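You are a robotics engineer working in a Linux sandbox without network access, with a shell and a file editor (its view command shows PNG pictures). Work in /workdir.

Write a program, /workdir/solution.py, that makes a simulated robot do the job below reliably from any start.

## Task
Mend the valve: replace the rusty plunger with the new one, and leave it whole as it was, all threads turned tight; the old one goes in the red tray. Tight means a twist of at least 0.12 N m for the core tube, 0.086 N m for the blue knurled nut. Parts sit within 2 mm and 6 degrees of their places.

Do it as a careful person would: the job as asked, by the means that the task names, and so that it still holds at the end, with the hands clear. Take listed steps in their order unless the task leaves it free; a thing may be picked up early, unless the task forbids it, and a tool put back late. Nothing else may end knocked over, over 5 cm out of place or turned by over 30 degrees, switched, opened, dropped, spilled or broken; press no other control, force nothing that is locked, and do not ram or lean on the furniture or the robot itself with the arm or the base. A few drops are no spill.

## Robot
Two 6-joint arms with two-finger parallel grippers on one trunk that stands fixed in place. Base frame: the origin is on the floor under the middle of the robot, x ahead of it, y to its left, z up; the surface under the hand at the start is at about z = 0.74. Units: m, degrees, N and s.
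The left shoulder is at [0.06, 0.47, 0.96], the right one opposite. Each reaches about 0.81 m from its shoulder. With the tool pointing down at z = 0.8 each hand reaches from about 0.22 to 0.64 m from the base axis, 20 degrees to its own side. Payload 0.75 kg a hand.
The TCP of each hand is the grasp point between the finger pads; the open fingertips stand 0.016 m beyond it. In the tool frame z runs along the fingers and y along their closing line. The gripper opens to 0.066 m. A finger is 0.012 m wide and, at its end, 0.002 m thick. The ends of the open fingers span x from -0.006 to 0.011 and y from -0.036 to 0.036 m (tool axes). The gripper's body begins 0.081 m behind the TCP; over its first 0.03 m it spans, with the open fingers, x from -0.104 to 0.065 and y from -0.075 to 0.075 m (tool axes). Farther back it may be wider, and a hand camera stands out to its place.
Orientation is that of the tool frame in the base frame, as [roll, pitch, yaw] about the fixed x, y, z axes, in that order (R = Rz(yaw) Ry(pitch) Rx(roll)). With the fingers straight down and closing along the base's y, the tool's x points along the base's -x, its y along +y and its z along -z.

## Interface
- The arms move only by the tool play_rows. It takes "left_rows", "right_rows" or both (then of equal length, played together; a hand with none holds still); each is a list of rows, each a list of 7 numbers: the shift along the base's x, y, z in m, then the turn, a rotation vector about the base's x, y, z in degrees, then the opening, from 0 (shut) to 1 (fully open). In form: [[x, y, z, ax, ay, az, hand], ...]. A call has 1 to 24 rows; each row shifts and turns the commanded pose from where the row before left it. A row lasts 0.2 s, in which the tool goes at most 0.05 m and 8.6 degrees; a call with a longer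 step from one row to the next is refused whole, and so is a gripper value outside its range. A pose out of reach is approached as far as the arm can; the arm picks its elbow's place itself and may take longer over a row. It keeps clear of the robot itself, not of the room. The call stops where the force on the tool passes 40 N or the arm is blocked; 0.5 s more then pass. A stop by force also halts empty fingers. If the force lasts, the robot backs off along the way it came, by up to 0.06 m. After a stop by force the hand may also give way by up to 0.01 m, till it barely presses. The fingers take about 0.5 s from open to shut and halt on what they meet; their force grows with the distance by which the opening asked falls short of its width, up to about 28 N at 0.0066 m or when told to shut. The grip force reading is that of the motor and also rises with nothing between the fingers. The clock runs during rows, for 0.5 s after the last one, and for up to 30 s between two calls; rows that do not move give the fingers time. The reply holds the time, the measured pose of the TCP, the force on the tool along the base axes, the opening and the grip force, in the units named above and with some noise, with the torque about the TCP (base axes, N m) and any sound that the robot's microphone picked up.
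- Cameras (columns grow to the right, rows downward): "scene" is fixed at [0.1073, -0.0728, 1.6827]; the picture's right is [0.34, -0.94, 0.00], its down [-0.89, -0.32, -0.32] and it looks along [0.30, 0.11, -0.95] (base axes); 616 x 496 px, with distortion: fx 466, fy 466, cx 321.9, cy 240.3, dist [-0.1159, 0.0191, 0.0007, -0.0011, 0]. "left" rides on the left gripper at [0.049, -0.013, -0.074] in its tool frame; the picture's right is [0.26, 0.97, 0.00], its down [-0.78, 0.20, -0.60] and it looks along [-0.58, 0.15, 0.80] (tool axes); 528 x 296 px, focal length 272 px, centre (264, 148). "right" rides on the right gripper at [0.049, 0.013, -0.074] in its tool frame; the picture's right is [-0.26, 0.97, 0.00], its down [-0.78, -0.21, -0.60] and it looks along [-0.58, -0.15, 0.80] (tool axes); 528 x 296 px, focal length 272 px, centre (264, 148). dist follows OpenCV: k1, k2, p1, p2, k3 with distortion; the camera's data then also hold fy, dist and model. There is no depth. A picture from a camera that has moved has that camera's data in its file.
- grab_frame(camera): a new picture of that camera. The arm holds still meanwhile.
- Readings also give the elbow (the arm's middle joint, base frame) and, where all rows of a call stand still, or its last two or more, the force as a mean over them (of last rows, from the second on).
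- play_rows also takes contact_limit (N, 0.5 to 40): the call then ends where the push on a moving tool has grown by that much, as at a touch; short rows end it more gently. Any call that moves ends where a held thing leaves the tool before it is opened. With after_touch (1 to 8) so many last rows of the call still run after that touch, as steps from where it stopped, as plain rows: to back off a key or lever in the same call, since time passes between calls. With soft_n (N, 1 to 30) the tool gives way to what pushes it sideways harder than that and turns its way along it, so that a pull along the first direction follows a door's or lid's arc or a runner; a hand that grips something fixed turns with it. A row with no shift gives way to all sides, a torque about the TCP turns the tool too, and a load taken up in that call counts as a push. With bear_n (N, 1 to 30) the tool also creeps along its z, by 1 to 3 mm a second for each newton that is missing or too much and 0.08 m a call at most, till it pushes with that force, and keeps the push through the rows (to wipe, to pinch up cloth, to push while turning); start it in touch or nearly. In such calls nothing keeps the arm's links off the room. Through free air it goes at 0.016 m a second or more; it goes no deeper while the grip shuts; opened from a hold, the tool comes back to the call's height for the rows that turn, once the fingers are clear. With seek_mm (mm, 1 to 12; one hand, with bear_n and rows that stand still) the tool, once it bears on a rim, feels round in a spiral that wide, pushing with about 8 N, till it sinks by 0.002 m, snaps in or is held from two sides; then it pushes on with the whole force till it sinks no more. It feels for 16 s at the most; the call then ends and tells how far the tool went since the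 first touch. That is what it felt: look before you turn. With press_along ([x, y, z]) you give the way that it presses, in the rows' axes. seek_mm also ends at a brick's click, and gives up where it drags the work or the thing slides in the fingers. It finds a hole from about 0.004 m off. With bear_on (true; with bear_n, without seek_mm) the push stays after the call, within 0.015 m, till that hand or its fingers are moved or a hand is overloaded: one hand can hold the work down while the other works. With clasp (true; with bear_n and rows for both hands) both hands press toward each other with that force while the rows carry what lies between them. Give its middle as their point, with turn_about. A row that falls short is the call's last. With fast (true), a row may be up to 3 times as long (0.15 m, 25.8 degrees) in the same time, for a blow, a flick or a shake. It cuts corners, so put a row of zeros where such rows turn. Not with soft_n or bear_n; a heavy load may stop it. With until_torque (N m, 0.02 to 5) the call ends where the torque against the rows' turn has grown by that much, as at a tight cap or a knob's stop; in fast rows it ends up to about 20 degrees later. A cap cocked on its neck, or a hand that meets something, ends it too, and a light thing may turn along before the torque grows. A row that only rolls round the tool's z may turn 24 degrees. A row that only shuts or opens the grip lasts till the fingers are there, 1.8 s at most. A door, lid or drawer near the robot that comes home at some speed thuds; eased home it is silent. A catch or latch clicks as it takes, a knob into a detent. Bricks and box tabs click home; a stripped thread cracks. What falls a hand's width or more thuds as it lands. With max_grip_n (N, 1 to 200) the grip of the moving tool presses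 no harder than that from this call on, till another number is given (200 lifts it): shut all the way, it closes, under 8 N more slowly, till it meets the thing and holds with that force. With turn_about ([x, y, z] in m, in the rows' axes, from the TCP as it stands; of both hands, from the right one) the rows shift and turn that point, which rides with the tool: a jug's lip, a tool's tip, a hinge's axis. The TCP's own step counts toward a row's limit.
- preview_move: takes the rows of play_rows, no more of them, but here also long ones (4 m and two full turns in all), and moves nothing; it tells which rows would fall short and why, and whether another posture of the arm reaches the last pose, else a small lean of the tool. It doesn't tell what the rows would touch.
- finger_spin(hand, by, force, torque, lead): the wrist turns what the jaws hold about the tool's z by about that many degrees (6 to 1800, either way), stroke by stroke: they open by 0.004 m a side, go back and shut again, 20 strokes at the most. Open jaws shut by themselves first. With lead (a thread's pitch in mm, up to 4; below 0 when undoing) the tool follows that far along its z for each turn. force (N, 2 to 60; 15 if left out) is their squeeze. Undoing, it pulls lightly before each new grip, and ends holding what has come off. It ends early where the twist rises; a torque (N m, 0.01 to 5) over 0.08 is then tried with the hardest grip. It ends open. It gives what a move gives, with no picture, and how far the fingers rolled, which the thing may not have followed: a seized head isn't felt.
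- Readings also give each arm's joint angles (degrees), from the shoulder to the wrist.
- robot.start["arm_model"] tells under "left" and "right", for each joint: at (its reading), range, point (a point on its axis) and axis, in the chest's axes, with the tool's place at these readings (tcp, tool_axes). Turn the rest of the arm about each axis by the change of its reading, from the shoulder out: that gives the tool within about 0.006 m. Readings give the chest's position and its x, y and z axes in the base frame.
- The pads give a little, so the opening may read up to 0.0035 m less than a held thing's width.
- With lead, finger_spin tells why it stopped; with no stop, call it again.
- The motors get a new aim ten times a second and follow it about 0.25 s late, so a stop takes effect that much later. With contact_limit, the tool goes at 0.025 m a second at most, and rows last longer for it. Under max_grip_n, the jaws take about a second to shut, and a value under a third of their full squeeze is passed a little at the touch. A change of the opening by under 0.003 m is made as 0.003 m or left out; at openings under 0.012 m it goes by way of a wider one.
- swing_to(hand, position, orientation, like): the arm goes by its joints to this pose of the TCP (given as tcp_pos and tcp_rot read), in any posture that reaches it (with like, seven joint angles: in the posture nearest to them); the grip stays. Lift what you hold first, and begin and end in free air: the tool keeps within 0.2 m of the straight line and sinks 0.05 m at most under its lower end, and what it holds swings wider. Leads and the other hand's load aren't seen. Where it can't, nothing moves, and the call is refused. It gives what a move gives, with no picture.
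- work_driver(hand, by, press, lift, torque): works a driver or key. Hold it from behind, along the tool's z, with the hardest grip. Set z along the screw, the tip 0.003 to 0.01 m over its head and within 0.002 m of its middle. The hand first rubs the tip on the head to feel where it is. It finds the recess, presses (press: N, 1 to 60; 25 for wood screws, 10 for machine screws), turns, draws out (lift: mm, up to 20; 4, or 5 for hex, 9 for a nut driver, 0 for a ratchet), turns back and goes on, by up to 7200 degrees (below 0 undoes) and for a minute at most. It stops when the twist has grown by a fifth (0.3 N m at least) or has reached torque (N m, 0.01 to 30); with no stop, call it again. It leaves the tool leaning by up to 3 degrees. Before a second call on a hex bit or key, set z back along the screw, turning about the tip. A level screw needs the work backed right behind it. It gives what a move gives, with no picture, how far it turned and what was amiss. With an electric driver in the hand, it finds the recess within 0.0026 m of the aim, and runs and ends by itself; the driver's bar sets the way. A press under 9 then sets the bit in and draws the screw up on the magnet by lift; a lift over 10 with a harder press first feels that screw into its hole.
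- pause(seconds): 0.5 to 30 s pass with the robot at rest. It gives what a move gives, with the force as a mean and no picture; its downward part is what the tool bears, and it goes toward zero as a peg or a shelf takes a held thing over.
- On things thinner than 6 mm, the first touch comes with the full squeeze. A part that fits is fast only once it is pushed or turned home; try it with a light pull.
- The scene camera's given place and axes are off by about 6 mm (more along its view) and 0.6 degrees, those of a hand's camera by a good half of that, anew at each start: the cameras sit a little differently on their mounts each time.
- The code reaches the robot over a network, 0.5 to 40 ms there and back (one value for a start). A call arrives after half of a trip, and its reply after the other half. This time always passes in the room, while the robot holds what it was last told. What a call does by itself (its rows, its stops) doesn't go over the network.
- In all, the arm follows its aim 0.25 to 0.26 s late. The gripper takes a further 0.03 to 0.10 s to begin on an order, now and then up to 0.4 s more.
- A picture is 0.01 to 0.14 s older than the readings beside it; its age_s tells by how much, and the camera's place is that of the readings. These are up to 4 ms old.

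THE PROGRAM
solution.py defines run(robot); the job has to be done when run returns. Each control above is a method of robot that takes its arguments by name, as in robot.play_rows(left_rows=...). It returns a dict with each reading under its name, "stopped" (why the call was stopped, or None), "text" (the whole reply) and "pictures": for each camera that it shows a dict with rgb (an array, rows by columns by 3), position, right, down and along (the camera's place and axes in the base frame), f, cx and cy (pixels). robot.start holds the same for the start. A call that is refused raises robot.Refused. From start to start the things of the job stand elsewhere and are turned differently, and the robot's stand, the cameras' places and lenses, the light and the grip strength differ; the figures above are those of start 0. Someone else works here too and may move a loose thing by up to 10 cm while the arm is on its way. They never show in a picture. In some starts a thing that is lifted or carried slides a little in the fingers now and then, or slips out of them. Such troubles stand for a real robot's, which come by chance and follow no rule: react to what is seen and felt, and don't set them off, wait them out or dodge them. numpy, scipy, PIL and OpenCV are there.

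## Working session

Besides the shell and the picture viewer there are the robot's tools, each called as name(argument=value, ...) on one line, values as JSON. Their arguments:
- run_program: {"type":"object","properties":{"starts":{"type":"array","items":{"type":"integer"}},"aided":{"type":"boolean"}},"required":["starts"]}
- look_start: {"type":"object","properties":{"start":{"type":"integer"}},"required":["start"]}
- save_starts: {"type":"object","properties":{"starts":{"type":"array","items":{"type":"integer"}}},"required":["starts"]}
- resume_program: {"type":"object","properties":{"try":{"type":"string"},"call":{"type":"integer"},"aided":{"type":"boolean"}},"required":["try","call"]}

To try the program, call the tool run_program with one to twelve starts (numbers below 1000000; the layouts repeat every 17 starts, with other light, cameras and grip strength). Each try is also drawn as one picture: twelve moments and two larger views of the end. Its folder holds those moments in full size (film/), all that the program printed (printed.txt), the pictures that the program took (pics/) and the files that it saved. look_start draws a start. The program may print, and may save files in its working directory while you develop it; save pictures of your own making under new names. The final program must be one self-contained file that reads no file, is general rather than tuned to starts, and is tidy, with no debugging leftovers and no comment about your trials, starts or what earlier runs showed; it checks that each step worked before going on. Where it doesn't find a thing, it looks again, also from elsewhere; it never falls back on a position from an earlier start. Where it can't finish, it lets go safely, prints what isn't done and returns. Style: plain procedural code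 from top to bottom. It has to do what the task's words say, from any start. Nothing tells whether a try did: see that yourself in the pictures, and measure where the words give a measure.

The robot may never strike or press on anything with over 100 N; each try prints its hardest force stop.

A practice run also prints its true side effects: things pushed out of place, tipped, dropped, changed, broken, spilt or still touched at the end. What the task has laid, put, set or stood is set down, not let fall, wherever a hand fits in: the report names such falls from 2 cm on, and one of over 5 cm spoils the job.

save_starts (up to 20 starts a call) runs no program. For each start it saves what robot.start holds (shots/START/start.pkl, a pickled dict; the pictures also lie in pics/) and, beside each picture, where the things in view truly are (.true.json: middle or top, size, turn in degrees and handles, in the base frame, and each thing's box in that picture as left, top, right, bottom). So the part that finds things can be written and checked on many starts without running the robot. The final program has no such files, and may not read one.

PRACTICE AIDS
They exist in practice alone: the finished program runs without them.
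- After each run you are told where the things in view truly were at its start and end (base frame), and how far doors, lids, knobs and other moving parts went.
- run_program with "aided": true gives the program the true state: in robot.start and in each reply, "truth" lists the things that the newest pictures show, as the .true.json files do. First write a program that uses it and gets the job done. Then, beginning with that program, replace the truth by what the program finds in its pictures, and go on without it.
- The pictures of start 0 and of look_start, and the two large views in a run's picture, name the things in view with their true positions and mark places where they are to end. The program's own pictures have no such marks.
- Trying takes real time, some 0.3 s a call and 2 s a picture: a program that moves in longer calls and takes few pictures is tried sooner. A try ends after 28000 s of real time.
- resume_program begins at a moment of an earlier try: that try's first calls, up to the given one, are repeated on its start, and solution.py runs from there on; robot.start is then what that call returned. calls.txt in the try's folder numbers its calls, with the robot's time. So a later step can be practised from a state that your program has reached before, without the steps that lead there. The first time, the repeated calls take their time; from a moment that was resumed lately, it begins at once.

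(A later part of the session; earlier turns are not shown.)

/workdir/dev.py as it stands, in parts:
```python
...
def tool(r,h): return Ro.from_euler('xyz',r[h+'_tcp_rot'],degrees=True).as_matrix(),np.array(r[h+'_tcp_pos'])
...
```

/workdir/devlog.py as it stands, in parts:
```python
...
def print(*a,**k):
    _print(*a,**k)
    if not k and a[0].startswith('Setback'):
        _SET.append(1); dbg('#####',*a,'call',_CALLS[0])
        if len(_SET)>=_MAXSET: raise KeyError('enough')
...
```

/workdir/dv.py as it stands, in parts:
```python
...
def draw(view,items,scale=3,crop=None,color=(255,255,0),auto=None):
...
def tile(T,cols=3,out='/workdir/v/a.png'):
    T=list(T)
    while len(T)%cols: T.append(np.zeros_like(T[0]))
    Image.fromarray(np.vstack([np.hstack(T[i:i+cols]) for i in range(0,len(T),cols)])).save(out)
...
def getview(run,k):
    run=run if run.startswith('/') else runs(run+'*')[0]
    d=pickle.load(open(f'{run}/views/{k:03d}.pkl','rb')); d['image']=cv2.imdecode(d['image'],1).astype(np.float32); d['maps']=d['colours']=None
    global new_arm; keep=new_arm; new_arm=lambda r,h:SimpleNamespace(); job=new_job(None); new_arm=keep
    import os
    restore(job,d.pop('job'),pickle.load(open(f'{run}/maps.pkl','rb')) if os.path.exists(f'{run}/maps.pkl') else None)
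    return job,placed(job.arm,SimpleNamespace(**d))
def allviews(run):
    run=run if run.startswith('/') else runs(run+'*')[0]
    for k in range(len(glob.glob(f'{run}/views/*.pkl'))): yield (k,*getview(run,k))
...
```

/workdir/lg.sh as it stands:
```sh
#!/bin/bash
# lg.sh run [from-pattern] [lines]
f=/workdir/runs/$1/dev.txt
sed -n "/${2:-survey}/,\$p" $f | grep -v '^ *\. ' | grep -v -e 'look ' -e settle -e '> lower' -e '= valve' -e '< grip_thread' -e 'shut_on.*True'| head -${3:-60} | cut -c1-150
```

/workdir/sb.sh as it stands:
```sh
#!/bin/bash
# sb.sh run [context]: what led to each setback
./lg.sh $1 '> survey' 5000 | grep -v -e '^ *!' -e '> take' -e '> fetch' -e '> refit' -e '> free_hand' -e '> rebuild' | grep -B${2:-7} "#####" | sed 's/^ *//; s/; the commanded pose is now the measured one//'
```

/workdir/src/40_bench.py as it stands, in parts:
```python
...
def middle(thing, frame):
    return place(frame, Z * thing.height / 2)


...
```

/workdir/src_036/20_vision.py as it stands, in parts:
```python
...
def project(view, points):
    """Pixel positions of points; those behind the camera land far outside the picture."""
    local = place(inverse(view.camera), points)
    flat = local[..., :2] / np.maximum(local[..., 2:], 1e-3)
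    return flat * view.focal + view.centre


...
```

run_program(starts=[0,9,11,16,12,18,22,24,26,27,29,50], aided=true)

```text
start 0: the program ran to its end; ended at 1332 s after 1022 calls; force stops 0; side effects: none; picture: runs/037_start0/film.png
truly, at the start (base frame, m): new plunger middle [0.305, -0.085, 0.763], turned 8.0 degrees; black coil middle [0.425, 0.101, 0.834], turned -90.0 degrees; core tube middle [0.425, 0.105, 0.83], turned -90.0 degrees; blue knurled nut middle [0.425, 0.105, 0.86], turned -90.0 degrees; reject tray top [0.524, 0.091, 0.744], turned 9.0 degrees; plunger holder middle [0.395, -0.085, 0.75], turned -90.0 degrees; red tray middle [0.524, 0.091, 0.752], turned 9.0 degrees; red lead middle [0.333, -0.361, 0.745]; blue lead middle [0.363, -0.373, 0.746]; blue plug middle [0.386, -0.423, 0.747], turned -90.0 degrees; valve leaflet middle [0.727, 0.028, 0.873], turned -96.0 degrees
truly, at the end (base frame, m): black coil middle [0.425, 0.101, 0.834], turned -89.0 degrees; core tube middle [0.425, 0.105, 0.83], turned 16.0 degrees; blue knurled nut middle [0.425, 0.105, 0.86], turned -90.0 degrees; rusty plunger middle [0.524, 0.091, 0.767], turned -88.0 degrees; reject tray top [0.524, 0.091, 0.744], turned 9.0 degrees; red tray middle [0.524, 0.091, 0.752], turned 9.0 degrees; red lead middle [0.333, -0.361, 0.745]; plunger holder middle [0.395, -0.085, 0.75], turned -90.0 degrees; blue lead middle [0.363, -0.373, 0.746]; blue plug middle [0.386, -0.423, 0.747], turned -90.0 degrees; red plug middle [0.386, -0.469, 0.747], turned -90.0 degrees; valve leaflet middle [0.727, 0.028, 0.873], turned -96.0 degrees
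The valve is mended.

start 9: the program ran to its end; ended at 3939 s after 3228 calls; force stops 1, the hardest at 40 N; side effects: none; picture: runs/037_start9/film.png
truly, at the start (base frame, m): new plunger middle [0.358, 0.055, 0.763], turned -42.0 degrees; black coil middle [0.425, 0.001, 0.834], turned -90.0 degrees; core tube middle [0.425, 0.005, 0.83], turned -90.0 degrees; blue knurled nut middle [0.425, 0.005, 0.86], turned -90.0 degrees; reject tray top [0.508, -0.123, 0.744], turned 121.0 degrees; plunger holder middle [0.395, -0.185, 0.75], turned -90.0 degrees; red tray middle [0.508, -0.123, 0.752], turned 121.0 degrees; red lead middle [0.333, -0.461, 0.745]; blue lead middle [0.363, -0.473, 0.746]
truly, at the end (base frame, m): black coil middle [0.422, 0.004, 0.834], turned -173.0 degrees; core tube middle [0.425, 0.005, 0.83], turned -7.0 degrees; blue knurled nut middle [0.425, 0.005, 0.86], turned 24.0 degrees; rusty plunger middle [0.509, -0.124, 0.767], turned -150.0 degrees; red tray middle [0.508, -0.123, 0.752], turned 121.0 degrees; plunger holder middle [0.395, -0.185, 0.75], turned -90.0 degrees; valve leaflet middle [0.739, -0.074, 0.873], turned -83.0 degrees; red lead middle [0.333, -0.461, 0.745]; blue lead middle [0.363, -0.473, 0.746]; blue plug middle [0.386, -0.523, 0.747], turned -90.0 degrees; red plug middle [0.386, -0.569, 0.747], turned -90.0 degrees
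Setback: stopped in row 17 (left hand): the force on the tool passed its limit at 40 N (the readings are from after the stop); the commanded pose is now the measured one
Setback: the fingers met something on their way down to the coil
Setback: the fingers didn't get a proper grip on the nut
Setback: the fingers didn't get a proper grip on the nut
Setback: the coil doesn't stay square to the valve
Setback: the fingers met something on their way down to the coil

start 11: the program ran to its end; ended at 1450 s after 1075 calls; force stops 0; side effects: none; picture: runs/037_start11/film.png
truly, at the start (base frame, m): new plunger middle [0.456, 0.086, 0.763], turned -62.0 degrees; black coil middle [0.375, 0.051, 0.834], turned -90.0 degrees; core tube middle [0.375, 0.055, 0.83], turned -90.0 degrees; blue knurled nut middle [0.375, 0.055, 0.86], turned -90.0 degrees; reject tray top [0.449, -0.067, 0.744], turned 91.0 degrees; plunger holder middle [0.345, -0.135, 0.75], turned -90.0 degrees; red tray middle [0.449, -0.067, 0.752], turned 91.0 degrees; valve leaflet middle [0.678, -0.028, 0.873], turned -88.0 degrees; red lead middle [0.283, -0.411, 0.745]; blue lead middle [0.313, -0.423, 0.746]
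truly, at the end (base frame, m): black coil middle [0.375, 0.051, 0.834], turned -89.0 degrees; core tube middle [0.375, 0.055, 0.83], turned 14.0 degrees; blue knurled nut middle [0.375, 0.055, 0.86], turned -57.0 degrees; rusty plunger middle [0.451, -0.068, 0.767], turned -120.0 degrees; reject tray top [0.449, -0.067, 0.744], turned 91.0 degrees; red tray middle [0.449, -0.067, 0.752], turned 91.0 degrees; plunger holder middle [0.345, -0.135, 0.75], turned -90.0 degrees; red lead middle [0.283, -0.411, 0.745]; blue lead middle [0.313, -0.423, 0.746]; blue plug middle [0.336, -0.473, 0.747], turned -90.0 degrees; red plug middle [0.336, -0.519, 0.747], turned -90.0 degrees; valve leaflet middle [0.678, -0.028, 0.873], turned -88.0 degrees
Setback: the new plunger is not where it was
Setback: the new plunger is not where it was
The valve is mended.

start 16: the program ran to its end; ended at 1752 s after 1111 calls; force stops 0; side effects: none; picture: runs/037_start16/film.png
truly, at the start (base frame, m): new plunger middle [0.397, 0.223, 0.747], turned -45.0 degrees; black coil middle [0.37, 0.16, 0.834], turned -45.0 degrees; core tube middle [0.368, 0.163, 0.83], turned -45.0 degrees; blue knurled nut middle [0.368, 0.163, 0.86], turned -45.0 degrees; reject tray top [0.51, 0.122, 0.744], turned -93.0 degrees; plunger holder middle [0.481, 0.007, 0.75], turned -45.0 degrees; red tray middle [0.51, 0.122, 0.752], turned -93.0 degrees; valve leaflet middle [0.591, 0.382, 0.873], turned -42.0 degrees
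truly, at the end (base frame, m): new plunger middle [0.289, 0.004, 0.747], turned 150.0 degrees; plunger spring middle [0.497, 0.233, 0.748], turned -28.0 degrees; black coil middle [0.444, 0.294, 0.76], turned -29.0 degrees; core tube middle [0.277, 0.267, 0.774], turned -31.0 degrees; blue knurled nut middle [0.36, 0.026, 0.747], turned 180.0 degrees; rusty plunger middle [0.509, 0.122, 0.767], turned -44.0 degrees; reject tray top [0.51, 0.122, 0.744], turned -94.0 degrees; plunger holder middle [0.481, 0.007, 0.75], turned -45.0 degrees; red tray middle [0.51, 0.122, 0.752], turned -94.0 degrees; red lead middle [0.632, -0.232, 0.745]; blue lead middle [0.662, -0.219, 0.746]
Setback: the new plunger is not where it was
Setback: the new plunger is not where it was
Setback: stopped in row 4 (left hand): the held thing left the tool; the commanded pose is now the measured one
Setback: the new plunger is not where it was
Setback: the new plunger is not where it was
Setback: the new plunger is not where it was

start 12: the program ran to its end; ended at 1382 s after 1049 calls; force stops 0; side effects: none; picture: runs/037_start12/film.png
truly, at the start (base frame, m): new plunger middle [0.358, 0.293, 0.747], turned -89.0 degrees; black coil middle [0.425, 0.251, 0.834], turned -90.0 degrees; core tube middle [0.425, 0.255, 0.83], turned -90.0 degrees; blue knurled nut middle [0.425, 0.255, 0.86], turned -90.0 degrees; reject tray top [0.491, 0.087, 0.744], turned 96.0 degrees; plunger holder middle [0.395, 0.065, 0.75], turned -90.0 degrees; red tray middle [0.491, 0.087, 0.752], turned 96.0 degrees; red lead middle [0.333, -0.211, 0.745]; blue lead middle [0.363, -0.223, 0.746]; blue plug middle [0.386, -0.273, 0.747], turned -90.0 degrees; red plug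 middle [0.386, -0.319, 0.747], turned -90.0 degrees; valve leaflet middle [0.69, 0.208, 0.873], turned -102.0 degrees
truly, at the end (base frame, m): black coil middle [0.425, 0.251, 0.834], turned -89.0 degrees; core tube middle [0.425, 0.255, 0.83], turned 26.0 degrees; blue knurled nut middle [0.425, 0.255, 0.86], turned -54.0 degrees; rusty plunger middle [0.491, 0.087, 0.767], turned 121.0 degrees; reject tray top [0.491, 0.087, 0.744], turned 96.0 degrees; plunger holder middle [0.395, 0.065, 0.75], turned -90.0 degrees; red tray middle [0.491, 0.087, 0.752], turned 96.0 degrees; red plug middle [0.386, -0.319, 0.747], turned -90.0 degrees; blue plug middle [0.386, -0.273, 0.747], turned -90.0 degrees; valve leaflet middle [0.69, 0.208, 0.873], turned -102.0 degrees; blue lead middle [0.363, -0.223, 0.746]; red lead middle [0.333, -0.211, 0.745]
The valve is mended.

start 18: the program ran to its end; ended at 1280 s after 699 calls; force stops 0; side effects: none; picture: runs/037_start18/film.png
truly, at the start (base frame, m): new plunger middle [0.475, 0.166, 0.763], turned -125.0 degrees; black coil middle [0.375, 0.151, 0.834], turned -90.0 degrees; core tube middle [0.375, 0.155, 0.83], turned -90.0 degrees; blue knurled nut middle [0.375, 0.155, 0.86], turned -90.0 degrees; reject tray top [0.449, 0.016, 0.744], turned -129.0 degrees; plunger holder middle [0.345, -0.035, 0.75], turned -90.0 degrees; red tray middle [0.449, 0.016, 0.752], turned -129.0 degrees; red lead middle [0.283, -0.311, 0.745]; blue lead middle [0.313, -0.323, 0.746]; valve leaflet middle [0.673, 0.138, 0.873], turned -94.0 degrees
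truly, at the end (base frame, m): new plunger middle [0.475, 0.166, 0.763], turned -125.0 degrees; black coil middle [0.487, 0.264, 0.76], turned 0.0 degrees; core tube middle [0.301, 0.295, 0.774], turned -120.0 degrees; blue knurled nut middle [0.377, 0.289, 0.747], turned -156.0 degrees; rusty plunger middle [0.375, 0.155, 0.805], turned -90.0 degrees; reject tray top [0.449, 0.016, 0.744], turned -129.0 degrees; plunger holder middle [0.345, -0.035, 0.75], turned -90.0 degrees; red tray middle [0.449, 0.016, 0.752], turned -129.0 degrees; red lead middle [0.283, -0.311, 0.745]; blue lead middle [0.313, -0.323, 0.746]; blue plug middle [0.336, -0.373, 0.747], turned -90.0 degrees; red plug middle [0.336, -0.419, 0.747], turned -90.0 degrees
Setback: the spring isn't in its place
Setback: the spring is nowhere to be seen
Setback: the spring is nowhere to be seen
Setback: the spring is nowhere to be seen
Setback: the spring is nowhere to be seen
Setback: the spring is nowhere to be seen

start 22: the program ran to its end; ended at 1270 s after 989 calls; force stops 0; side effects: none; picture: runs/037_start22/film.png
truly, at the start (base frame, m): new plunger middle [0.349, 0.132, 0.771], turned 76.0 degrees; black coil middle [0.37, 0.16, 0.834], turned -45.0 degrees; core tube middle [0.368, 0.163, 0.83], turned -45.0 degrees; blue knurled nut middle [0.368, 0.163, 0.86], turned -45.0 degrees; reject tray top [0.53, 0.074, 0.744], turned 128.0 degrees; plunger holder middle [0.481, 0.007, 0.75], turned -45.0 degrees; valve leaflet middle [0.558, 0.388, 0.873], turned -31.0 degrees; red tray middle [0.53, 0.074, 0.752], turned 128.0 degrees
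truly, at the end (base frame, m): black coil middle [0.371, 0.16, 0.834], turned -42.0 degrees; core tube middle [0.368, 0.163, 0.83], turned 75.0 degrees; blue knurled nut middle [0.368, 0.163, 0.86], turned -5.0 degrees; rusty plunger middle [0.531, 0.074, 0.767], turned -44.0 degrees; reject tray top [0.53, 0.074, 0.744], turned 128.0 degrees; red tray middle [0.53, 0.074, 0.752], turned 128.0 degrees; plunger holder middle [0.481, 0.007, 0.75], turned -45.0 degrees; valve leaflet middle [0.558, 0.388, 0.873], turned -31.0 degrees
The valve is mended.

start 24: the program ran to its end; ended at 1417 s after 1079 calls; force stops 0; side effects: none; picture: runs/037_start24/film.png
truly, at the start (base frame, m): new plunger middle [0.236, -0.053, 0.763], turned 177.0 degrees; black coil middle [0.375, 0.051, 0.834], turned -90.0 degrees; core tube middle [0.375, 0.055, 0.83], turned -90.0 degrees; blue knurled nut middle [0.375, 0.055, 0.86], turned -90.0 degrees; reject tray top [0.459, -0.047, 0.744], turned 59.0 degrees; plunger holder middle [0.345, -0.135, 0.75], turned -90.0 degrees; red tray middle [0.459, -0.047, 0.752], turned 59.0 degrees
truly, at the end (base frame, m): black coil middle [0.375, 0.051, 0.834], turned -89.0 degrees; core tube middle [0.375, 0.055, 0.83], turned 14.0 degrees; blue knurled nut middle [0.375, 0.055, 0.86], turned -55.0 degrees; rusty plunger middle [0.46, -0.049, 0.767], turned -75.0 degrees; reject tray top [0.459, -0.047, 0.744], turned 59.0 degrees; red tray middle [0.459, -0.047, 0.752], turned 59.0 degrees; plunger holder middle [0.345, -0.135, 0.75], turned -90.0 degrees; red lead middle [0.283, -0.411, 0.745]; blue lead middle [0.313, -0.423, 0.746]; blue plug middle [0.336, -0.473, 0.747], turned -90.0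 degrees; red plug middle [0.336, -0.519, 0.747], turned -90.0 degrees; valve leaflet middle [0.697, -0.052, 0.873], turned -92.0 degrees
The valve is mended.

start 26: the program ran to its end; ended at 1802 s after 1343 calls; force stops 0; side effects: none; picture: runs/037_start26/film.png
truly, at the start (base frame, m): new plunger middle [0.358, 0.055, 0.763], turned -42.0 degrees; black coil middle [0.425, 0.001, 0.834], turned -90.0 degrees; core tube middle [0.425, 0.005, 0.83], turned -90.0 degrees; blue knurled nut middle [0.425, 0.005, 0.86], turned -90.0 degrees; reject tray top [0.508, -0.123, 0.744], turned 121.0 degrees; plunger holder middle [0.395, -0.185, 0.75], turned -90.0 degrees; red tray middle [0.508, -0.123, 0.752], turned 121.0 degrees; red lead middle [0.333, -0.461, 0.745]; blue lead middle [0.363, -0.473, 0.746]
truly, at the end (base frame, m): black coil middle [0.425, 0.002, 0.834], turned -90.0 degrees; core tube middle [0.425, 0.005, 0.83], turned -33.0 degrees; blue knurled nut middle [0.425, 0.005, 0.86], turned -26.0 degrees; rusty plunger middle [0.508, -0.123, 0.767], turned -134.0 degrees; reject tray top [0.508, -0.123, 0.744], turned 121.0 degrees; red tray middle [0.508, -0.123, 0.752], turned 121.0 degrees; plunger holder middle [0.395, -0.185, 0.75], turned -90.0 degrees; red lead middle [0.333, -0.461, 0.745]; blue lead middle [0.363, -0.473, 0.746]; blue plug middle [0.386, -0.523, 0.747], turned -90.0 degrees; valve leaflet middle [0.74, -0.074, 0.873], turned -83.0 degrees; red plug middle [0.386, -0.569, 0.747], turned -90.0 degrees
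Setback: the core tube is not where it was
Setback: the coil has slid in the fingers
The valve is mended.

start 27: the program ran to its end; ended at 1370 s after 750 calls; force stops 0; side effects: none; picture: runs/037_start27/film.png
truly, at the start (base frame, m): new plunger middle [0.277, 0.113, 0.763], turned 133.0 degrees; black coil middle [0.425, 0.151, 0.834], turned -90.0 degrees; core tube middle [0.425, 0.155, 0.83], turned -90.0 degrees; blue knurled nut middle [0.425, 0.155, 0.86], turned -90.0 degrees; reject tray top [0.504, 0.019, 0.744], turned -129.0 degrees; plunger holder middle [0.395, -0.035, 0.75], turned -90.0 degrees; red tray middle [0.504, 0.019, 0.752], turned -129.0 degrees; red lead middle [0.333, -0.311, 0.745]; blue lead middle [0.363, -0.323, 0.746]; valve leaflet middle [0.739, 0.078, 0.873], turned -87.0 degrees; blue plug middle [0.386, -0.373, 0.747], turned -90.0 degrees
truly, at the end (base frame, m): new plunger middle [0.277, 0.113, 0.763], turned 133.0 degrees; black coil middle [0.534, 0.24, 0.76], turned 1.0 degrees; core tube middle [0.319, 0.239, 0.774], turned -134.0 degrees; blue knurled nut middle [0.424, 0.289, 0.747], turned -158.0 degrees; rusty plunger middle [0.425, 0.155, 0.805], turned -89.0 degrees; reject tray top [0.504, 0.019, 0.744], turned -129.0 degrees; plunger holder middle [0.395, -0.035, 0.75], turned -90.0 degrees; red tray middle [0.504, 0.019, 0.752], turned -129.0 degrees; red lead middle [0.333, -0.311, 0.745]; blue lead middle [0.363, -0.323, 0.746]; blue plug middle [0.386, -0.373, 0.747], turned -90.0 degrees; red plug middle [0.386, -0.419, 0.747], turned -90.0 degrees
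Setback: the spring isn't in its place
Setback: the spring is nowhere to be seen
Setback: the spring is nowhere to be seen
Setback: the spring is nowhere to be seen
Setback: the spring is nowhere to be seen
Setback: the spring is nowhere to be seen

start 29: the program ran to its end; ended at 1701 s after 1250 calls; force stops 0; side effects: coil nut is still touched; picture: runs/037_start29/film.png
truly, at the start (base frame, m): new plunger middle [0.358, 0.293, 0.747], turned -89.0 degrees; black coil middle [0.425, 0.251, 0.834], turned -90.0 degrees; core tube middle [0.425, 0.255, 0.83], turned -90.0 degrees; blue knurled nut middle [0.425, 0.255, 0.86], turned -90.0 degrees; reject tray top [0.491, 0.087, 0.744], turned 96.0 degrees; red plug middle [0.386, -0.319, 0.747], turned -90.0 degrees; blue plug middle [0.386, -0.273, 0.747], turned -90.0 degrees; blue lead middle [0.363, -0.223, 0.746]; red lead middle [0.333, -0.211, 0.745]; wiring chart middle [0.734, -0.345, 0.873], turned -90.0 degrees
truly, at the end (base frame, m): black coil middle [0.425, 0.252, 0.834], turned -90.0 degrees; core tube middle [0.425, 0.255, 0.83], turned 28.0 degrees; blue knurled nut middle [0.425, 0.255, 0.882], turned -24.0 degrees; rusty plunger middle [0.491, 0.086, 0.767], turned -180.0 degrees; reject tray top [0.491, 0.087, 0.744], turned 96.0 degrees; red tray middle [0.491, 0.087, 0.752], turned 96.0 degrees; plunger holder middle [0.395, 0.065, 0.75], turned -90.0 degrees; valve leaflet middle [0.69, 0.208, 0.873], turned -102.0 degrees; red plug middle [0.386, -0.319, 0.747], turned -90.0 degrees; blue plug middle [0.386, -0.273, 0.747], turned -90.0 degrees; blue lead middle [0.363, -0.223, 0.746]; red lead middle [0.333, -0.211, 0.745]
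Setback: stopped in row 5 (left hand): the held thing left the tool; the commanded pose is now the measured one
Setback: the thread of the nut didn't catch
Setback: the thread of the nut didn't catch
Setback: the thread of the nut didn't catch
Setback: the nut is not where it was
Setback: the thread of the nut didn't catch

start 50: the program ran to its end; ended at 2308 s after 1523 calls; force stops 0; side effects: none; picture: runs/037_start50/film.png
truly, at the start (base frame, m): new plunger middle [0.397, 0.223, 0.747], turned -45.0 degrees; black coil middle [0.37, 0.16, 0.834], turned -45.0 degrees; core tube middle [0.368, 0.163, 0.83], turned -45.0 degrees; blue knurled nut middle [0.368, 0.163, 0.86], turned -45.0 degrees; reject tray top [0.51, 0.122, 0.744], turned -93.0 degrees; valve leaflet middle [0.591, 0.382, 0.873], turned -42.0 degrees; plunger holder middle [0.481, 0.007, 0.75], turned -45.0 degrees; red tray middle [0.51, 0.122, 0.752], turned -93.0 degrees
truly, at the end (base frame, m): new plunger middle [0.288, 0.006, 0.747], turned -30.0 degrees; plunger spring middle [0.498, 0.233, 0.748], turned -48.0 degrees; black coil middle [0.382, 0.296, 0.76], turned -29.0 degrees; core tube middle [0.277, 0.267, 0.774], turned -29.0 degrees; blue knurled nut middle [0.359, 0.027, 0.747], turned -172.0 degrees; rusty plunger middle [0.51, 0.121, 0.767], turned -44.0 degrees; reject tray top [0.51, 0.122, 0.744], turned -93.0 degrees; plunger holder middle [0.481, 0.007, 0.75], turned -45.0 degrees; red tray middle [0.51, 0.122, 0.752], turned -93.0 degrees; red lead middle [0.632, -0.232, 0.745]; blue lead middle [0.662, -0.219, 0.746]
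Setback: the new plunger is not where it was
Setback: the new plunger is not where it was
Setback: the new plunger is not where it was
Setback: the new plunger can't be taken the right way
Setback: the new plunger can't be taken the right way
Setback: the new plunger is not where it was
```

```bash
cd /workdir; for s in 18 27 0 11 12 22 24 26 29 16 50 9; do echo $s $(sed -n '/> in_valve spring/,/< in_valve/p' runs/037_start$s/dev.txt | grep -e '= match' -e '< in_valve' | awk '{print ($1=="<")? $3 : $4}' | head -8 | tr '\n' ' '); done; ./sb.sh 037_start29 12 | cut -c1-150 | head -70
```

```text
18 0.21 0.29 False 0.21 0.24 False 0.24 0.30
27 0.20 0.23 False 0.19 0.24 False 0.24 0.30
0 0.55 True 0.60 True
11 0.68 True 0.73 True
12 0.56 True 0.66 True
22 0.65 True 0.69 True
24 0.69 True 0.73 True
26 0.70 True 0.68 True
29 0.66 True 0.72 True
16 0.71 True
50 0.70 True
9 0.69 True 0.74 True
> grip_thread nut -2.793 call 77
> grip_thread nut -2.793 call 91
> grip_thread nut -2.793 call 101
> grip_thread nut -2.793 call 108
> grip_thread nut -2.793 call 116
= comes_off  -> False
> grip_thread nut -2.793 call 126
= comes_off  -> True
> park  call 140
= hold nut True <[-0.2  0.5 20.1] z[  -1   -1 -100] y-104> chg [-0.9  0.4  0.4  0.1  0.5 -0. ]
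= is_clear  -> True
> put_down <[429.9 387.9 740.8] z[  0   0 100] y-90> call 144
##### Setback: stopped in row 5 (left hand): the held thing left the tool call 146
--
= best_hold nut 2.793 -> (0.08567, <[-0.  0. 19.] z[   0    0 -100] y180>)
> grasp nut <[-0.  0. 19.] z[   0    0 -100] y180> call 937
= convincing fit 0.62 m0.59 n48 <[429.9 387.6 740. ] z[  0   0 100] y-7> -> True
= convincing fit 0.63 m0.61 n99 <[429.6 387.8 741.1] z[  0   0 100] y-4> -> True
< lower 3.321e-05
< grasp <[-0.   0.4 18.8] z[  -1    0 -100] y180>
> insert  call 956
= hold nut True <[-1.2  0.1 19.6] z[   1    0 -100] y180> chg [-1.2  0.1  0.9 -0.  -1.  -0. ]
= hold nut True <[-1.1  0.  19.4] z[   2    0 -100] y-180> chg [ 0.1 -0.1 -0.2 -0.  -0.3  0. ]
< lower -6.504e-05
> start_thread nut call 978
= comes_off  -> True
##### Setback: the thread of the nut didn't catch call 982
--
= best_hold nut 2.793 -> (0.06018, <[-0.  0. 19.] z[   0    0 -100] y180>)
> grasp nut <[-0.  0. 19.] z[   0    0 -100] y180> call 1016
= convincing fit 0.67 m0.63 n50 <[429.4 387.1 742. ] z[ -1  -1 100] y-18> -> True
= convincing fit 0.63 m0.61 n99 <[428.9 387.4 742.1] z[ -1  -1 100] y-22> -> True
< lower 5.61e-05
< grasp <[-0.7  0.2 18.8] z[   0    0 -100] y180>
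> insert  call 1033
= hold nut True <[-0.9  0.1 20.5] z[   1    0 -100] y-180> chg [-0.3  0.1  1.7 -0.  -0.7 -0. ]
= hold nut True <[-0.9  0.1 20.2] z[   2    0 -100] y180> chg [ 0.1 -0.  -0.2 -0.  -0.3 -0. ]
< lower 0.000315
> start_thread nut call 1055
= comes_off  -> True
##### Setback: the thread of the nut didn't catch call 1059
--
= best_hold nut 2.793 -> (0.05792, <[-0.  0. 19.] z[   0    0 -100] y180>)
> grasp nut <[-0.  0. 19.] z[   0    0 -100] y180> call 1094
= convincing fit 0.71 m0.66 n48 <[429.7 387.4 742.1] z[  0  -1 100] y-16> -> True
= convincing fit 0.62 m0.60 n97 <[429.2 387.5 742.1] z[ -1   0 100] y-17> -> True
< lower -0.001114
< grasp <[ 0.1  0.3 17.5] z[   0    0 -100] y180>
> insert  call 1112
= hold nut True <[-0.6  0.1 19.1] z[   2    0 -100] y180> chg [-0.6  0.1  1.6 -0.  -1.1 -0. ]
= hold nut True <[-1.1  0.1 19.7] z[   3    0 -100] y180> chg [-0.5  0.   0.6  0.  -0.9 -0. ]
< lower 9.306e-06
> start_thread nut call 1133
= comes_off  -> True
##### Setback: the thread of the nut didn't catch call 1137
--
= is_clear  -> True
> put_down <[429.9 387.9 740.8] z[  0   0 100] y-15> call 1143
< lower 0.0061
= convincing fit 0.66 m0.63 n97 <[430.1 387.5 741.6] z[ -1  -1 100] y-14> -> True
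> true_up_coil  call 1166
> in_valve coil call 1166
= match fit 0.73 m0.00 n215 <[429.4 253.4 817. ] z[  0   0 100] y-90>
< in_valve True
= best_hold nut 2.793 -> (0.05221, <[-0.  0. 19.] z[   0    0 -100] y180>)
> grasp nut <[-0.  0. 19.] z[   0    0 -100] y180> call 1173
= convincing fit 0.69 m0.64 n50 <[430.  387.4 741.9] z[ -1  -1 100] y-16> -> True
= convincing fit 0.01 m0.00 n97 <[429.4 387.1 742. ] z[ -1  -1 100] y-18> -> False
##### Setback: the nut is not where it was call 1181
--
```

```bash
cd /workdir; sed -n '/> insert  call 956/,/#####/p' runs/037_start29/dev.txt | cut -c1-170; echo; sed -n '/> insert  call/,/comes_off/p' runs/037_start12/dev.txt | tail -32 | cut -c1-170; grep -n "look" runs/037_start29/dev.txt | sed -n '70,100p' | tr '\n' ' '
```

```text
    > insert  call 956
      .  1307.6 [427.  388.1 900.3] tilt [-0.   0.3] q6 12 F [0.4, -0.3, -3.7] Tz 0.0 op 0.0266 30.2  
      .  1314.3 [429.7 253.4 899.8] tilt [-0.1  0. ] q6 154 F [-3.9, 3.0, -0.2] Tz -0.06 op 0.026 30.2  
      .  1315.4 [429.7 252.5 900.3] tilt [-0.2  0.4] q6 154 F [-3.7, 3.0, 0.1] Tz -0.05 op 0.026 30.3  
      look 92 call 961
      = hold nut True <[-1.2  0.1 19.6] z[   1    0 -100] y180> chg [-1.2  0.1  0.9 -0.  -1.  -0. ]
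      .  1316.8 [430.5 251.5 894. ] tilt [ 0.6 -0.8] q6 154 F [1.5, -1.5, 0.9] Tz 0.04 op 0.026 29.6  
      look 93 call 963
      = hold nut True <[-1.1  0.  19.4] z[   2    0 -100] y-180> chg [ 0.1 -0.1 -0.2 -0.  -0.3  0. ]
      = valve 0.74 n193 [ 0.3  0.   0.1 -0.   0.1 -0.1]
      > lower <[430.7 252.3 873.4] z[   1   -2 -100] y-60> call 963
        .  1318.2 [430.1 251.9 890.2] tilt [ 0.4 -0.9] q6 152 F [0.4, 0.5, 2.1] Tz -0.13 op 0.026 30.3  
        .  1319.3 [430.5 253.  887.8] tilt [ 0.6 -0.8] q6 154 F [0.6, -1.1, 1.8] Tz -0.04 op 0.026 30.0  
        .  1320.4 [429.9 253.3 886.2] tilt [ 0.4 -0.6] q6 154 F [1.0, 0.6, 1.9] Tz -0.05 op 0.026 29.4  
        .  1321.5 [430.7 252.5 885.2] tilt [ 0.6 -0.8] q6 153 F [-0.6, 0.6, 1.7] Tz -0.04 op 0.026 29.7  
        .  1322.8 [429.8 252.5 883.2] tilt [ 0.2 -0.8] q6 153 F [0.3, 0.5, 1.6] Tz -0.03 op 0.026 30.1  
        .  1324.0 [430.3 251.9 882.3] tilt [ 0.4 -1. ] q6 154 F [0.0, -0.7, 1.9] Tz -0.05 op 0.026 30.2  
        .  1325.1 [430.7 252.  881.2] tilt [ 0.6 -1. ] q6 153 F [0.7, -0.6, 1.0] Tz -0.04 op 0.026 29.9  
        .  1326.2 [430.2 252.  880.3] tilt [ 0.8 -0.9] q6 153 F [0.2, -0.6, 0.7] Tz -0.01 op 0.026 30.3  
        .  1327.3 [430.5 252.  879.2] tilt [ 0.9 -0.9] q6 154 F [-1.4, -0.2, 1.4] Tz -0.06 op 0.026 30.2  
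        .  1328.5 [430.7 252.  878.1] tilt [ 1.  -0.9] q6 154 F [-0.2, -0.9, 1.4] Tz -0.07 op 0.026 30.3  
        .  1329.6 [430.8 251.6 876.8] tilt [ 1.1 -0.8] q6 154 F [1.2, -0.9, 1.4] Tz -0.02 op 0.026 30.2  
        .  1330.7 [430.2 251.8 876.4] tilt [ 1.  -0.8] q6 154 F [0.2, -1.9, -0.1] Tz -0.04 op 0.026 30.0  
        .  1331.8 [430.5 251.9 875.8] tilt [ 0.9 -0.7] q6 154 F [-0.1, -1.2, 1.8] Tz 0.0 op 0.026 29.5  
        .  1332.9 [430.7 251.8 873.9] tilt [ 0.9 -0.7] q6 154 F [1.2, -1.7, 2.7] Tz -0.05 op 0.026 30.0  
        .  1334.1 [430.6 251.8 873.4] tilt [ 1.1 -0.7] q6 154 F [2.4, -3.2, 4.7] Tz -0.07 op 0.026 30.2  
      < lower -6.504e-05
    > start_thread nut call 978
      .  1338.0 [431.3 253.4 871.1] tilt [ 1.  -0.8] q6 -160 F [2.0, -3.1, 4.0] Tz 0.08 op 0.026 29.8  
        .  1339.1 [431.5 252.4 871.4] tilt [ 1. -1.] q6 -160 F [-0.4, -0.7, -0.2] Tz 0.06 op 0.026 29.8  
        .  1340.4 [431.6 252.4 877.8] tilt [ 0.8 -0.8] q6 -160 F [0.6, -1.0, -2.9] Tz 0.03 op 0.026 30.3  
      = comes_off  -> True
      .  1341.7 [432.3 252.  895.6] tilt [ 0.7 -0.8] q6 -160 F [0.4, -0.5, -3.2] Tz -0.01 op 0.026 30.3  
    ! start_thread the thread of the nut didn't catch
  ! refit the thread of the nut didn't catch
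! rebuild the thread of the nut didn't catch
##### Setback: the thread of the nut didn't catch call 982

            .  1160.4 [428.6 387.1 758.2] tilt [0.5 0.9] q6 9 F [1.6, 0.6, 0.3] Tz -0.11 op 0.0437 0.0  
          = settle <[428.2 387.3 758.5] z[  -1    1 -100] y171> -> True
            .  1161.5 [428.3 386.2 758.1] tilt [0.4 0.7] q6 9 F [1.6, -0.8, 2.0] Tz 0.0 op 0.0269 32.6  
            .  1162.5 [428.1 386.3 758. ] tilt [0.4 0.7] q6 9 F [2.0, -0.8, 0.1] Tz -0.03 op 0.0269 33.3  
          = shut_on nut 0.028 -> True
        < grasp <[ 0.4  0.9 18.5] z[  -2    0 -100] y-105>
        .  1163.8 [425.2 387.  766.1] tilt [-0.5  0.9] q6 9 F [2.5, -0.1, -3.2] Tz -0.08 op 0.0269 32.9  
    > insert  call 869
      .  1165.6 [423.9 386.8 900.2] tilt [-0.4  0.7] q6 9 F [0.2, -0.1, -3.6] Tz 0.05 op 0.0269 33.1  
      .  1172.6 [429.4 252.6 900.9] tilt [-0.6  0.9] q6 154 F [-4.4, 3.3, -1.7] Tz -0.05 op 0.0269 33.2  
      .  1173.8 [429.6 252.1 899.2] tilt [-0.4  0.7] q6 154 F [4.2, -2.3, 0.2] Tz -0.02 op 0.0269 33.1  
      look 77 call 874
      = hold nut True <[ 0.3  0.2 18.6] z[  -2    0 -100] y-105> chg [-0.1  0.2  0.   0.1  0.2 -0. ]
      .  1175.1 [429.1 253.2 890.8] tilt [-0.4  0.9] q6 154 F [0.2, 0.2, 0.9] Tz -0.06 op 0.0269 33.1  
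      look 78 call 876
      = hold nut True <[ 0.4  0.2 18.5] z[  -2    0 -100] y-105> chg [ 0.  -0.  -0.   0.1  0.1 -0. ]
      = valve 0.67 n150 [ 0.3  0.   0.  -0.   0.1 -0. ]
      > lower <[429.2 253.7 871.7] z[  -1    2 -100] y-60> call 876
        .  1176.5 [426.9 254.1 886.7] tilt [-0.8  1. ] q6 154 F [-0.4, -0.2, 0.9] Tz -0.06 op 0.0269 32.8  
        .  1177.6 [428.3 253.9 885.6] tilt [-0.5  1. ] q6 155 F [0.1, 0.8, 0.8] Tz -0.02 op 0.0269 33.2  
        .  1178.7 [429.3 253.5 883.2] tilt [-0.1  0.8] q6 154 F [1.7, 0.1, 1.4] Tz -0.04 op 0.0269 32.8  
        .  1179.8 [429.1 253.9 882.9] tilt [-0.1  1. ] q6 155 F [1.2, 0.1, 1.2] Tz -0.11 op 0.0269 33.9  
        .  1180.9 [428.3 253.5 881.1] tilt [-0.3  1. ] q6 155 F [-1.0, 0.3, 0.9] Tz -0.06 op 0.0269 33.0  
        .  1182.1 [428.7 253.3 880.1] tilt [-0.2  0.9] q6 154 F [-2.3, 2.0, 2.7] Tz -0.1 op 0.0266 32.6  
        .  1183.2 [428.9 253.3 880. ] tilt [-0.2  0.9] q6 154 F [-0.7, 0.7, 6.5] Tz -0.07 op 0.0266 32.9  
        .  1184.3 [428.9 253.3 879.9] tilt [-0.1  1. ] q6 154 F [-0.7, 1.2, 7.4] Tz -0.07 op 0.0266 33.1  
      < lower 0.008185
    > start_thread nut call 884
      .  1188.2 [428.7 253.  878.1] tilt [-0.1  1. ] q6 -159 F [-1.6, 0.6, 6.6] Tz 0.08 op 0.0266 33.3  
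        .  1189.3 [428.6 253.  878.1] tilt [-0.1  1. ] q6 -159 F [-0.4, 0.8, -0.5] Tz 0.06 op 0.0266 33.1  
        .  1190.7 [427.9 253.  880. ] tilt [-0.7  1.1] q6 -159 F [-1.5, 1.6, -14.5] Tz 0.06 op 0.0262 33.2  
      = comes_off  -> False
855:      look 69 call 614 921:        look 70 call 672 943:        look 71 call 687 986:        look 72 call 723 1033:        look 73 call 762 1057:      look 74 call 779 1068:          look 75 call 782 1074:          look 76 call 787 1098:      look 77 call 804 1101:      look 78 call 806 1153:      look 79 call 853 1161:      look 80 call 856 1172:        look 81 call 861 1201:      look 82 call 882 1214:            look 83 call 885 1219:            look 84 call 889 1241:          look 85 call 904 1264:            look 86 call 922 1273:          look 87 call 929 1277:          look 88 call 933 1281:          look 89 call 937 1291:          look 90 call 941 1297:          look 91 call 946 1318:      look 92 call 961 1321:      look 93 call 963 1357:    look 94 call 988 1383:      look 95 call 1009 1398:      look 96 call 1016 1409:          look 97 call 1019 1415:          look 98 call 1024 1435:      look 99 call 1038 
```

```bash
cd /workdir; cat > t32.py <<'E'
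from dv import *
T=[]
for run,ks in (('037_start29',(90,91,92,94)),('037_start12',(75,76,77,78))):
  for k in ks:
    job,v=getview(run,k)
    f=v.tool@job.hold if job.held is not None else job.nut.pose
    p=project(v,middle(job.nut,f)).astype(int)
    im=np.pad(v.image,((60,60),(60,60),(0,0)))[p[1]+10:p[1]+110,p[0]+10:p[0]+110]
    T.append(cv2.resize(im.astype(np.uint8),None,fx=4.5,fy=4.5,interpolation=cv2.INTER_CUBIC)[::-1,::-1])
    print(v.truth.get('blue knurled nut'))
tile(T,4)
E
python t32.py
```

```text
{'name': 'blue knurled nut', 'centre': [0.425, 0.39, 0.747], 'size': [0.028, 0.028, 0.013], 'yaw': 150.0, 'tilt': 180, 'foot_top_z': [0.74, 0.753]}
{'name': 'blue knurled nut', 'centre': [0.425, 0.39, 0.747], 'size': [0.028, 0.028, 0.013], 'yaw': 150.0, 'tilt': 180, 'foot_top_z': [0.74, 0.753]}
{'name': 'blue knurled nut', 'centre': [0.424, 0.256, 0.887], 'size': [0.028, 0.028, 0.013], 'yaw': -76.0, 'tilt': 180, 'foot_top_z': [0.88, 0.893]}
{'name': 'blue knurled nut', 'centre': [0.425, 0.391, 0.89], 'size': [0.028, 0.028, 0.013], 'yaw': 152.0, 'tilt': 179, 'foot_top_z': [0.883, 0.897]}
{'name': 'blue knurled nut', 'centre': [0.424, 0.389, 0.747], 'size': [0.028, 0.028, 0.013], 'yaw': -163.0, 'tilt': 0, 'foot_top_z': [0.74, 0.753]}
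{'name': 'blue knurled nut', 'centre': [0.424, 0.389, 0.747], 'size': [0.028, 0.028, 0.013], 'yaw': -163.0, 'tilt': 0, 'foot_top_z': [0.74, 0.753]}
{'name': 'blue knurled nut', 'centre': [0.426, 0.254, 0.888], 'size': [0.028, 0.028, 0.013], 'yaw': -35.0, 'tilt': 1, 'foot_top_z': [0.881, 0.895]}
{'name': 'blue knurled nut', 'centre': [0.425, 0.255, 0.879], 'size': [0.028, 0.028, 0.013], 'yaw': -34.0, 'tilt': 1, 'foot_top_z': [0.873, 0.886]}
```

View /workdir/v/a.png

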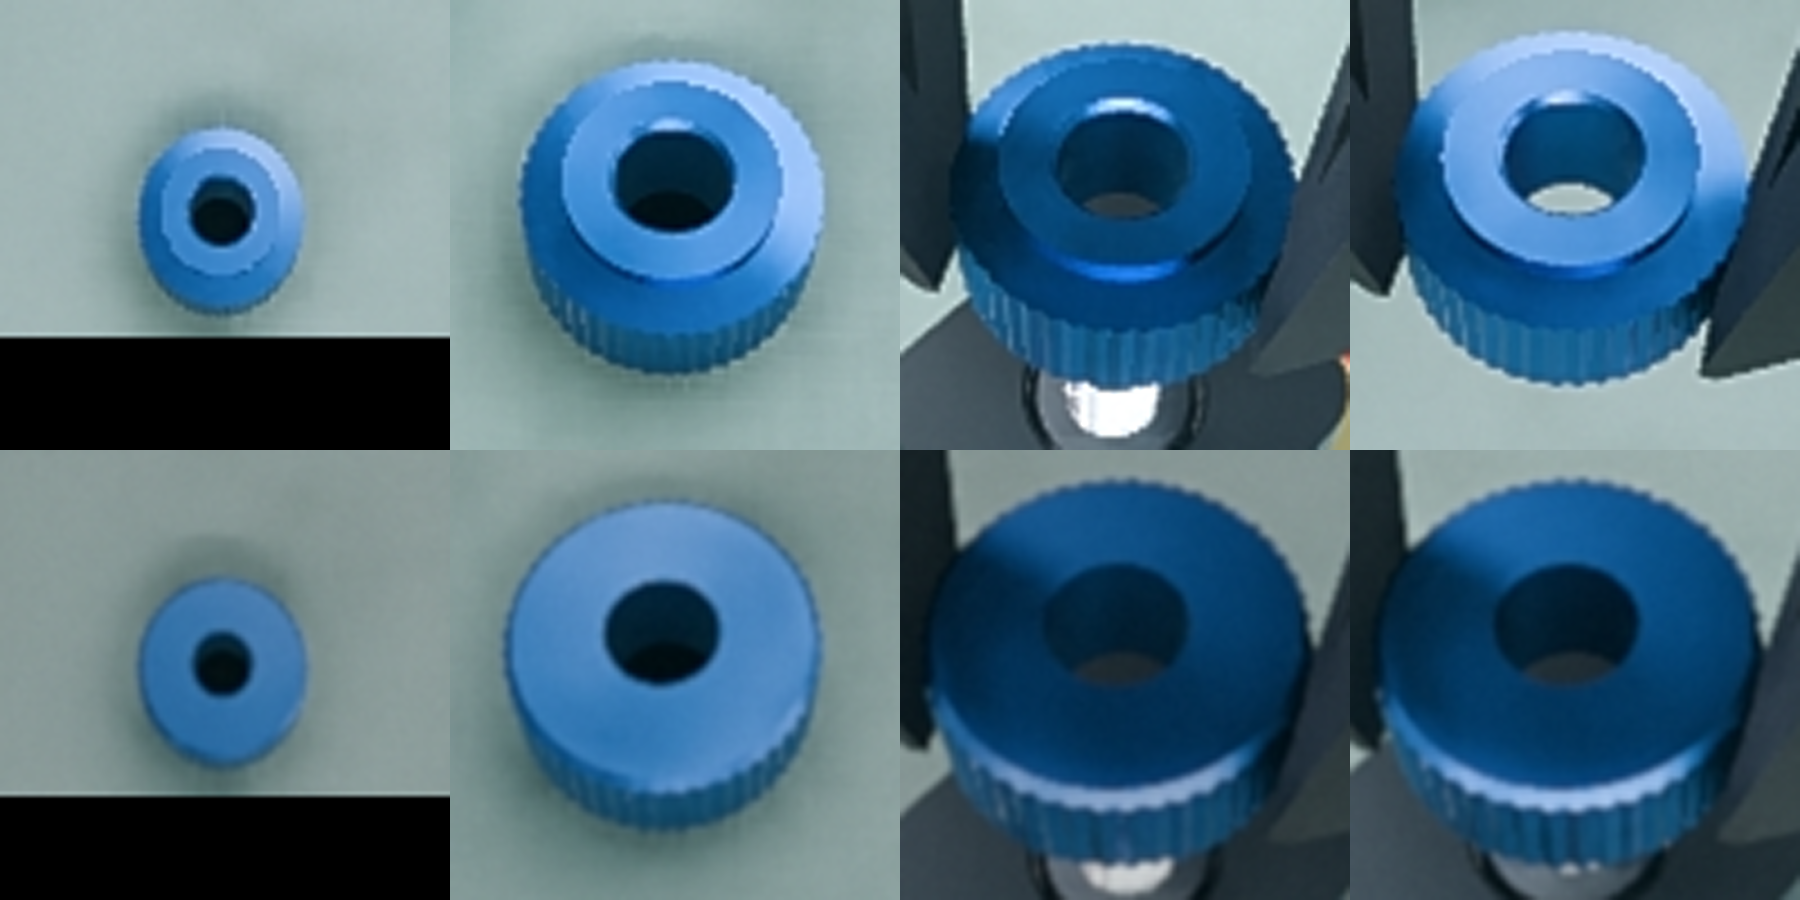

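```bash
cd /workdir; for s in 18 27; do sed -n '/> unscrew core tube/,/< in_valve/p' runs/037_start$s/dev.txt | sed -n '/comes_off  -> True/,$p' | cut -c1-150 | head -12;  sed -n '/> unscrew core tube/,/comes_off  -> True/p' runs/037_start$s/dev.txt | tail -9 | cut -c1-150; grep -A8 -m1 '> in_valve spring' runs/037_start$s/dev.txt | grep look; done; cat > t32.py <<'E'
from dv import *
T=[]
for run in ('037_start18','037_start27'):
  for k,job,v in allviews(run):
    if 'in_valve' in v.stack and job.tube.pose is not None:
        T.append(draw(v,[],scale=1.8)); print(run,k,v.truth.get('plunger spring'))
        if len(T)%2==0: break
tile(T,2)
E
python t32.py
```

```text
    = comes_off  -> True
    .  473.8 [382.6 149.9 888.7] tilt [-0.9 -0.5] q6 160 F [-0.2, -0.1, -4.5] Tz -0.04 op 0.0355 26.9  
  > park  call 293
    .  481.6 [309.4 291.2 888.7] tilt [-1.   0.1] q6 7 F [3.5, -2.2, -3.2] Tz 0.06 op 0.0355 26.7  
    .  482.6 [306.1 295.5 880.7] tilt [-0.2  0.2] q6 7 F [3.8, -1.7, -2.8] Tz 0.01 op 0.0355 27.2  
    look 34 call 297
    = hold core tube True <[-0.1  0.2 25.6] z[   2    0 -100] y151> chg [ 0.1  0.2  0.1  0.1 -0.9 -0. ]
    = is_clear  -> True
    > put_down <[305.2 293.6 740.8] z[  0   0 100] y0> call 297
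      .  484.1 [305.5 292.2 879.9] tilt [-1.   0.6] q6 7 F [-2.7, 2.0, -1.9] Tz -0.05 op 0.0355 27.3  
      .  485.5 [306.3 292.2 794.2] tilt [-0.7  0.6] q6 8 F [-0.3, -0.9, 0.5] Tz -0.02 op 0.0355 26.9  
      > lower <[305.4 293.2 759.4] z[  -2    1 -100] y151> call 299
      = settle <[380.5 153.  825.8] z[   0    0 -100] y-7> -> True
        .  464.0 [380.7 153.1 826.3] tilt [ 0.2 -0. ] q6 -140 F [3.9, -3.8, -0.5] Tz -0.04 op 0.0355 27.0  
        .  465.0 [380.7 153.1 826.3] tilt [ 0.2 -0. ] q6 -140 F [4.0, -3.6, -0.9] Tz -0.03 op 0.0355 27.1  
      = shut_on core tube 0.036 -> True
    < grip_thread <[380.5 153.  800.8] z[  0   0 100] y-157>
    .  468.9 [380.4 152.6 826.9] tilt [-0.6 -0. ] q6 160 F [3.2, -4.2, 0.6] Tz -0.05 op 0.0355 27.0  
      .  470.1 [380.4 153.  827.1] tilt [-0.9 -0.3] q6 159 F [2.0, -1.3, -0.3] Tz -0.06 op 0.0355 26.6  
      .  471.4 [380.3 152.5 838.8] tilt [-1.1 -0.2] q6 159 F [0.2, -0.3, -5.1] Tz -0.1 op 0.0355 26.3  
    = comes_off  -> True
    look 36 call 324
    = comes_off  -> True
    .  445.9 [424.9 147.3 884.3] tilt [-0.9 -0.4] q6 158 F [0.4, 0.6, -4.8] Tz -0.06 op 0.0356 26.9  
  > park  call 278
    .  453.8 [321.6 232.8 887.8] tilt [-0.9  0.4] q6 -3 F [5.0, -2.5, -2.3] Tz 0.08 op 0.0356 27.2  
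    .  454.7 [316.7 233.5 880.2] tilt [-0.   0.3] q6 -3 F [4.4, -3.1, -3.6] Tz -0.1 op 0.0356 26.5  
    look 34 call 282
    = hold core tube True <[-0.1 -0.2 25.4] z[   2    0 -100] y151> chg [ 0.5 -0.2  0.   0.1 -0.7  0. ]
    = is_clear  -> True
    > put_down <[317.9 234.4 740.1] z[  0   0 100] y-15> call 282
      .  456.3 [317.7 232.6 881.9] tilt [-0.5  0.7] q6 -2 F [-3.5, 2.7, -1.3] Tz 0.04 op 0.0356 27.1  
      .  457.6 [321.4 236.  794.2] tilt [-1.   0.5] q6 -4 F [0.3, -0.4, 1.9] Tz 0.02 op 0.0356 27.1  
      > lower <[318.2 234.2 758.5] z[  -1    1 -100] y136> call 284
      = settle <[422.9 149.  825.3] z[   0    0 -100] y-2> -> True
        .  436.3 [423.4 149.2 825.7] tilt [0.2 0.1] q6 -140 F [0.8, -1.1, 2.8] Tz 0.04 op 0.0356 26.7  
        .  437.2 [423.4 149.2 825.7] tilt [0.2 0.1] q6 -140 F [1.2, -0.4, 2.5] Tz 0.03 op 0.0356 26.8  
      = shut_on core tube 0.036 -> True
    < grip_thread <[422.9 149.  800.3] z[  0   0 100] y-152>
    .  441.1 [423.4 148.8 826.3] tilt [-0.4 -0.2] q6 159 F [1.9, -2.1, 4.5] Tz -0.03 op 0.0356 26.7  
      .  442.2 [423.1 149.3 827.2] tilt [-0.9 -0.3] q6 158 F [-0.5, 1.5, -3.6] Tz -0.03 op 0.0356 27.0  
      .  443.5 [423.4 148.7 834.7] tilt [-1.1 -0.2] q6 158 F [0.8, -1.0, -4.9] Tz -0.02 op 0.0356 26.2  
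    = comes_off  -> True
    look 36 call 310
037_start18 36 None
037_start18 37 None
037_start27 36 None
037_start27 37 None
```

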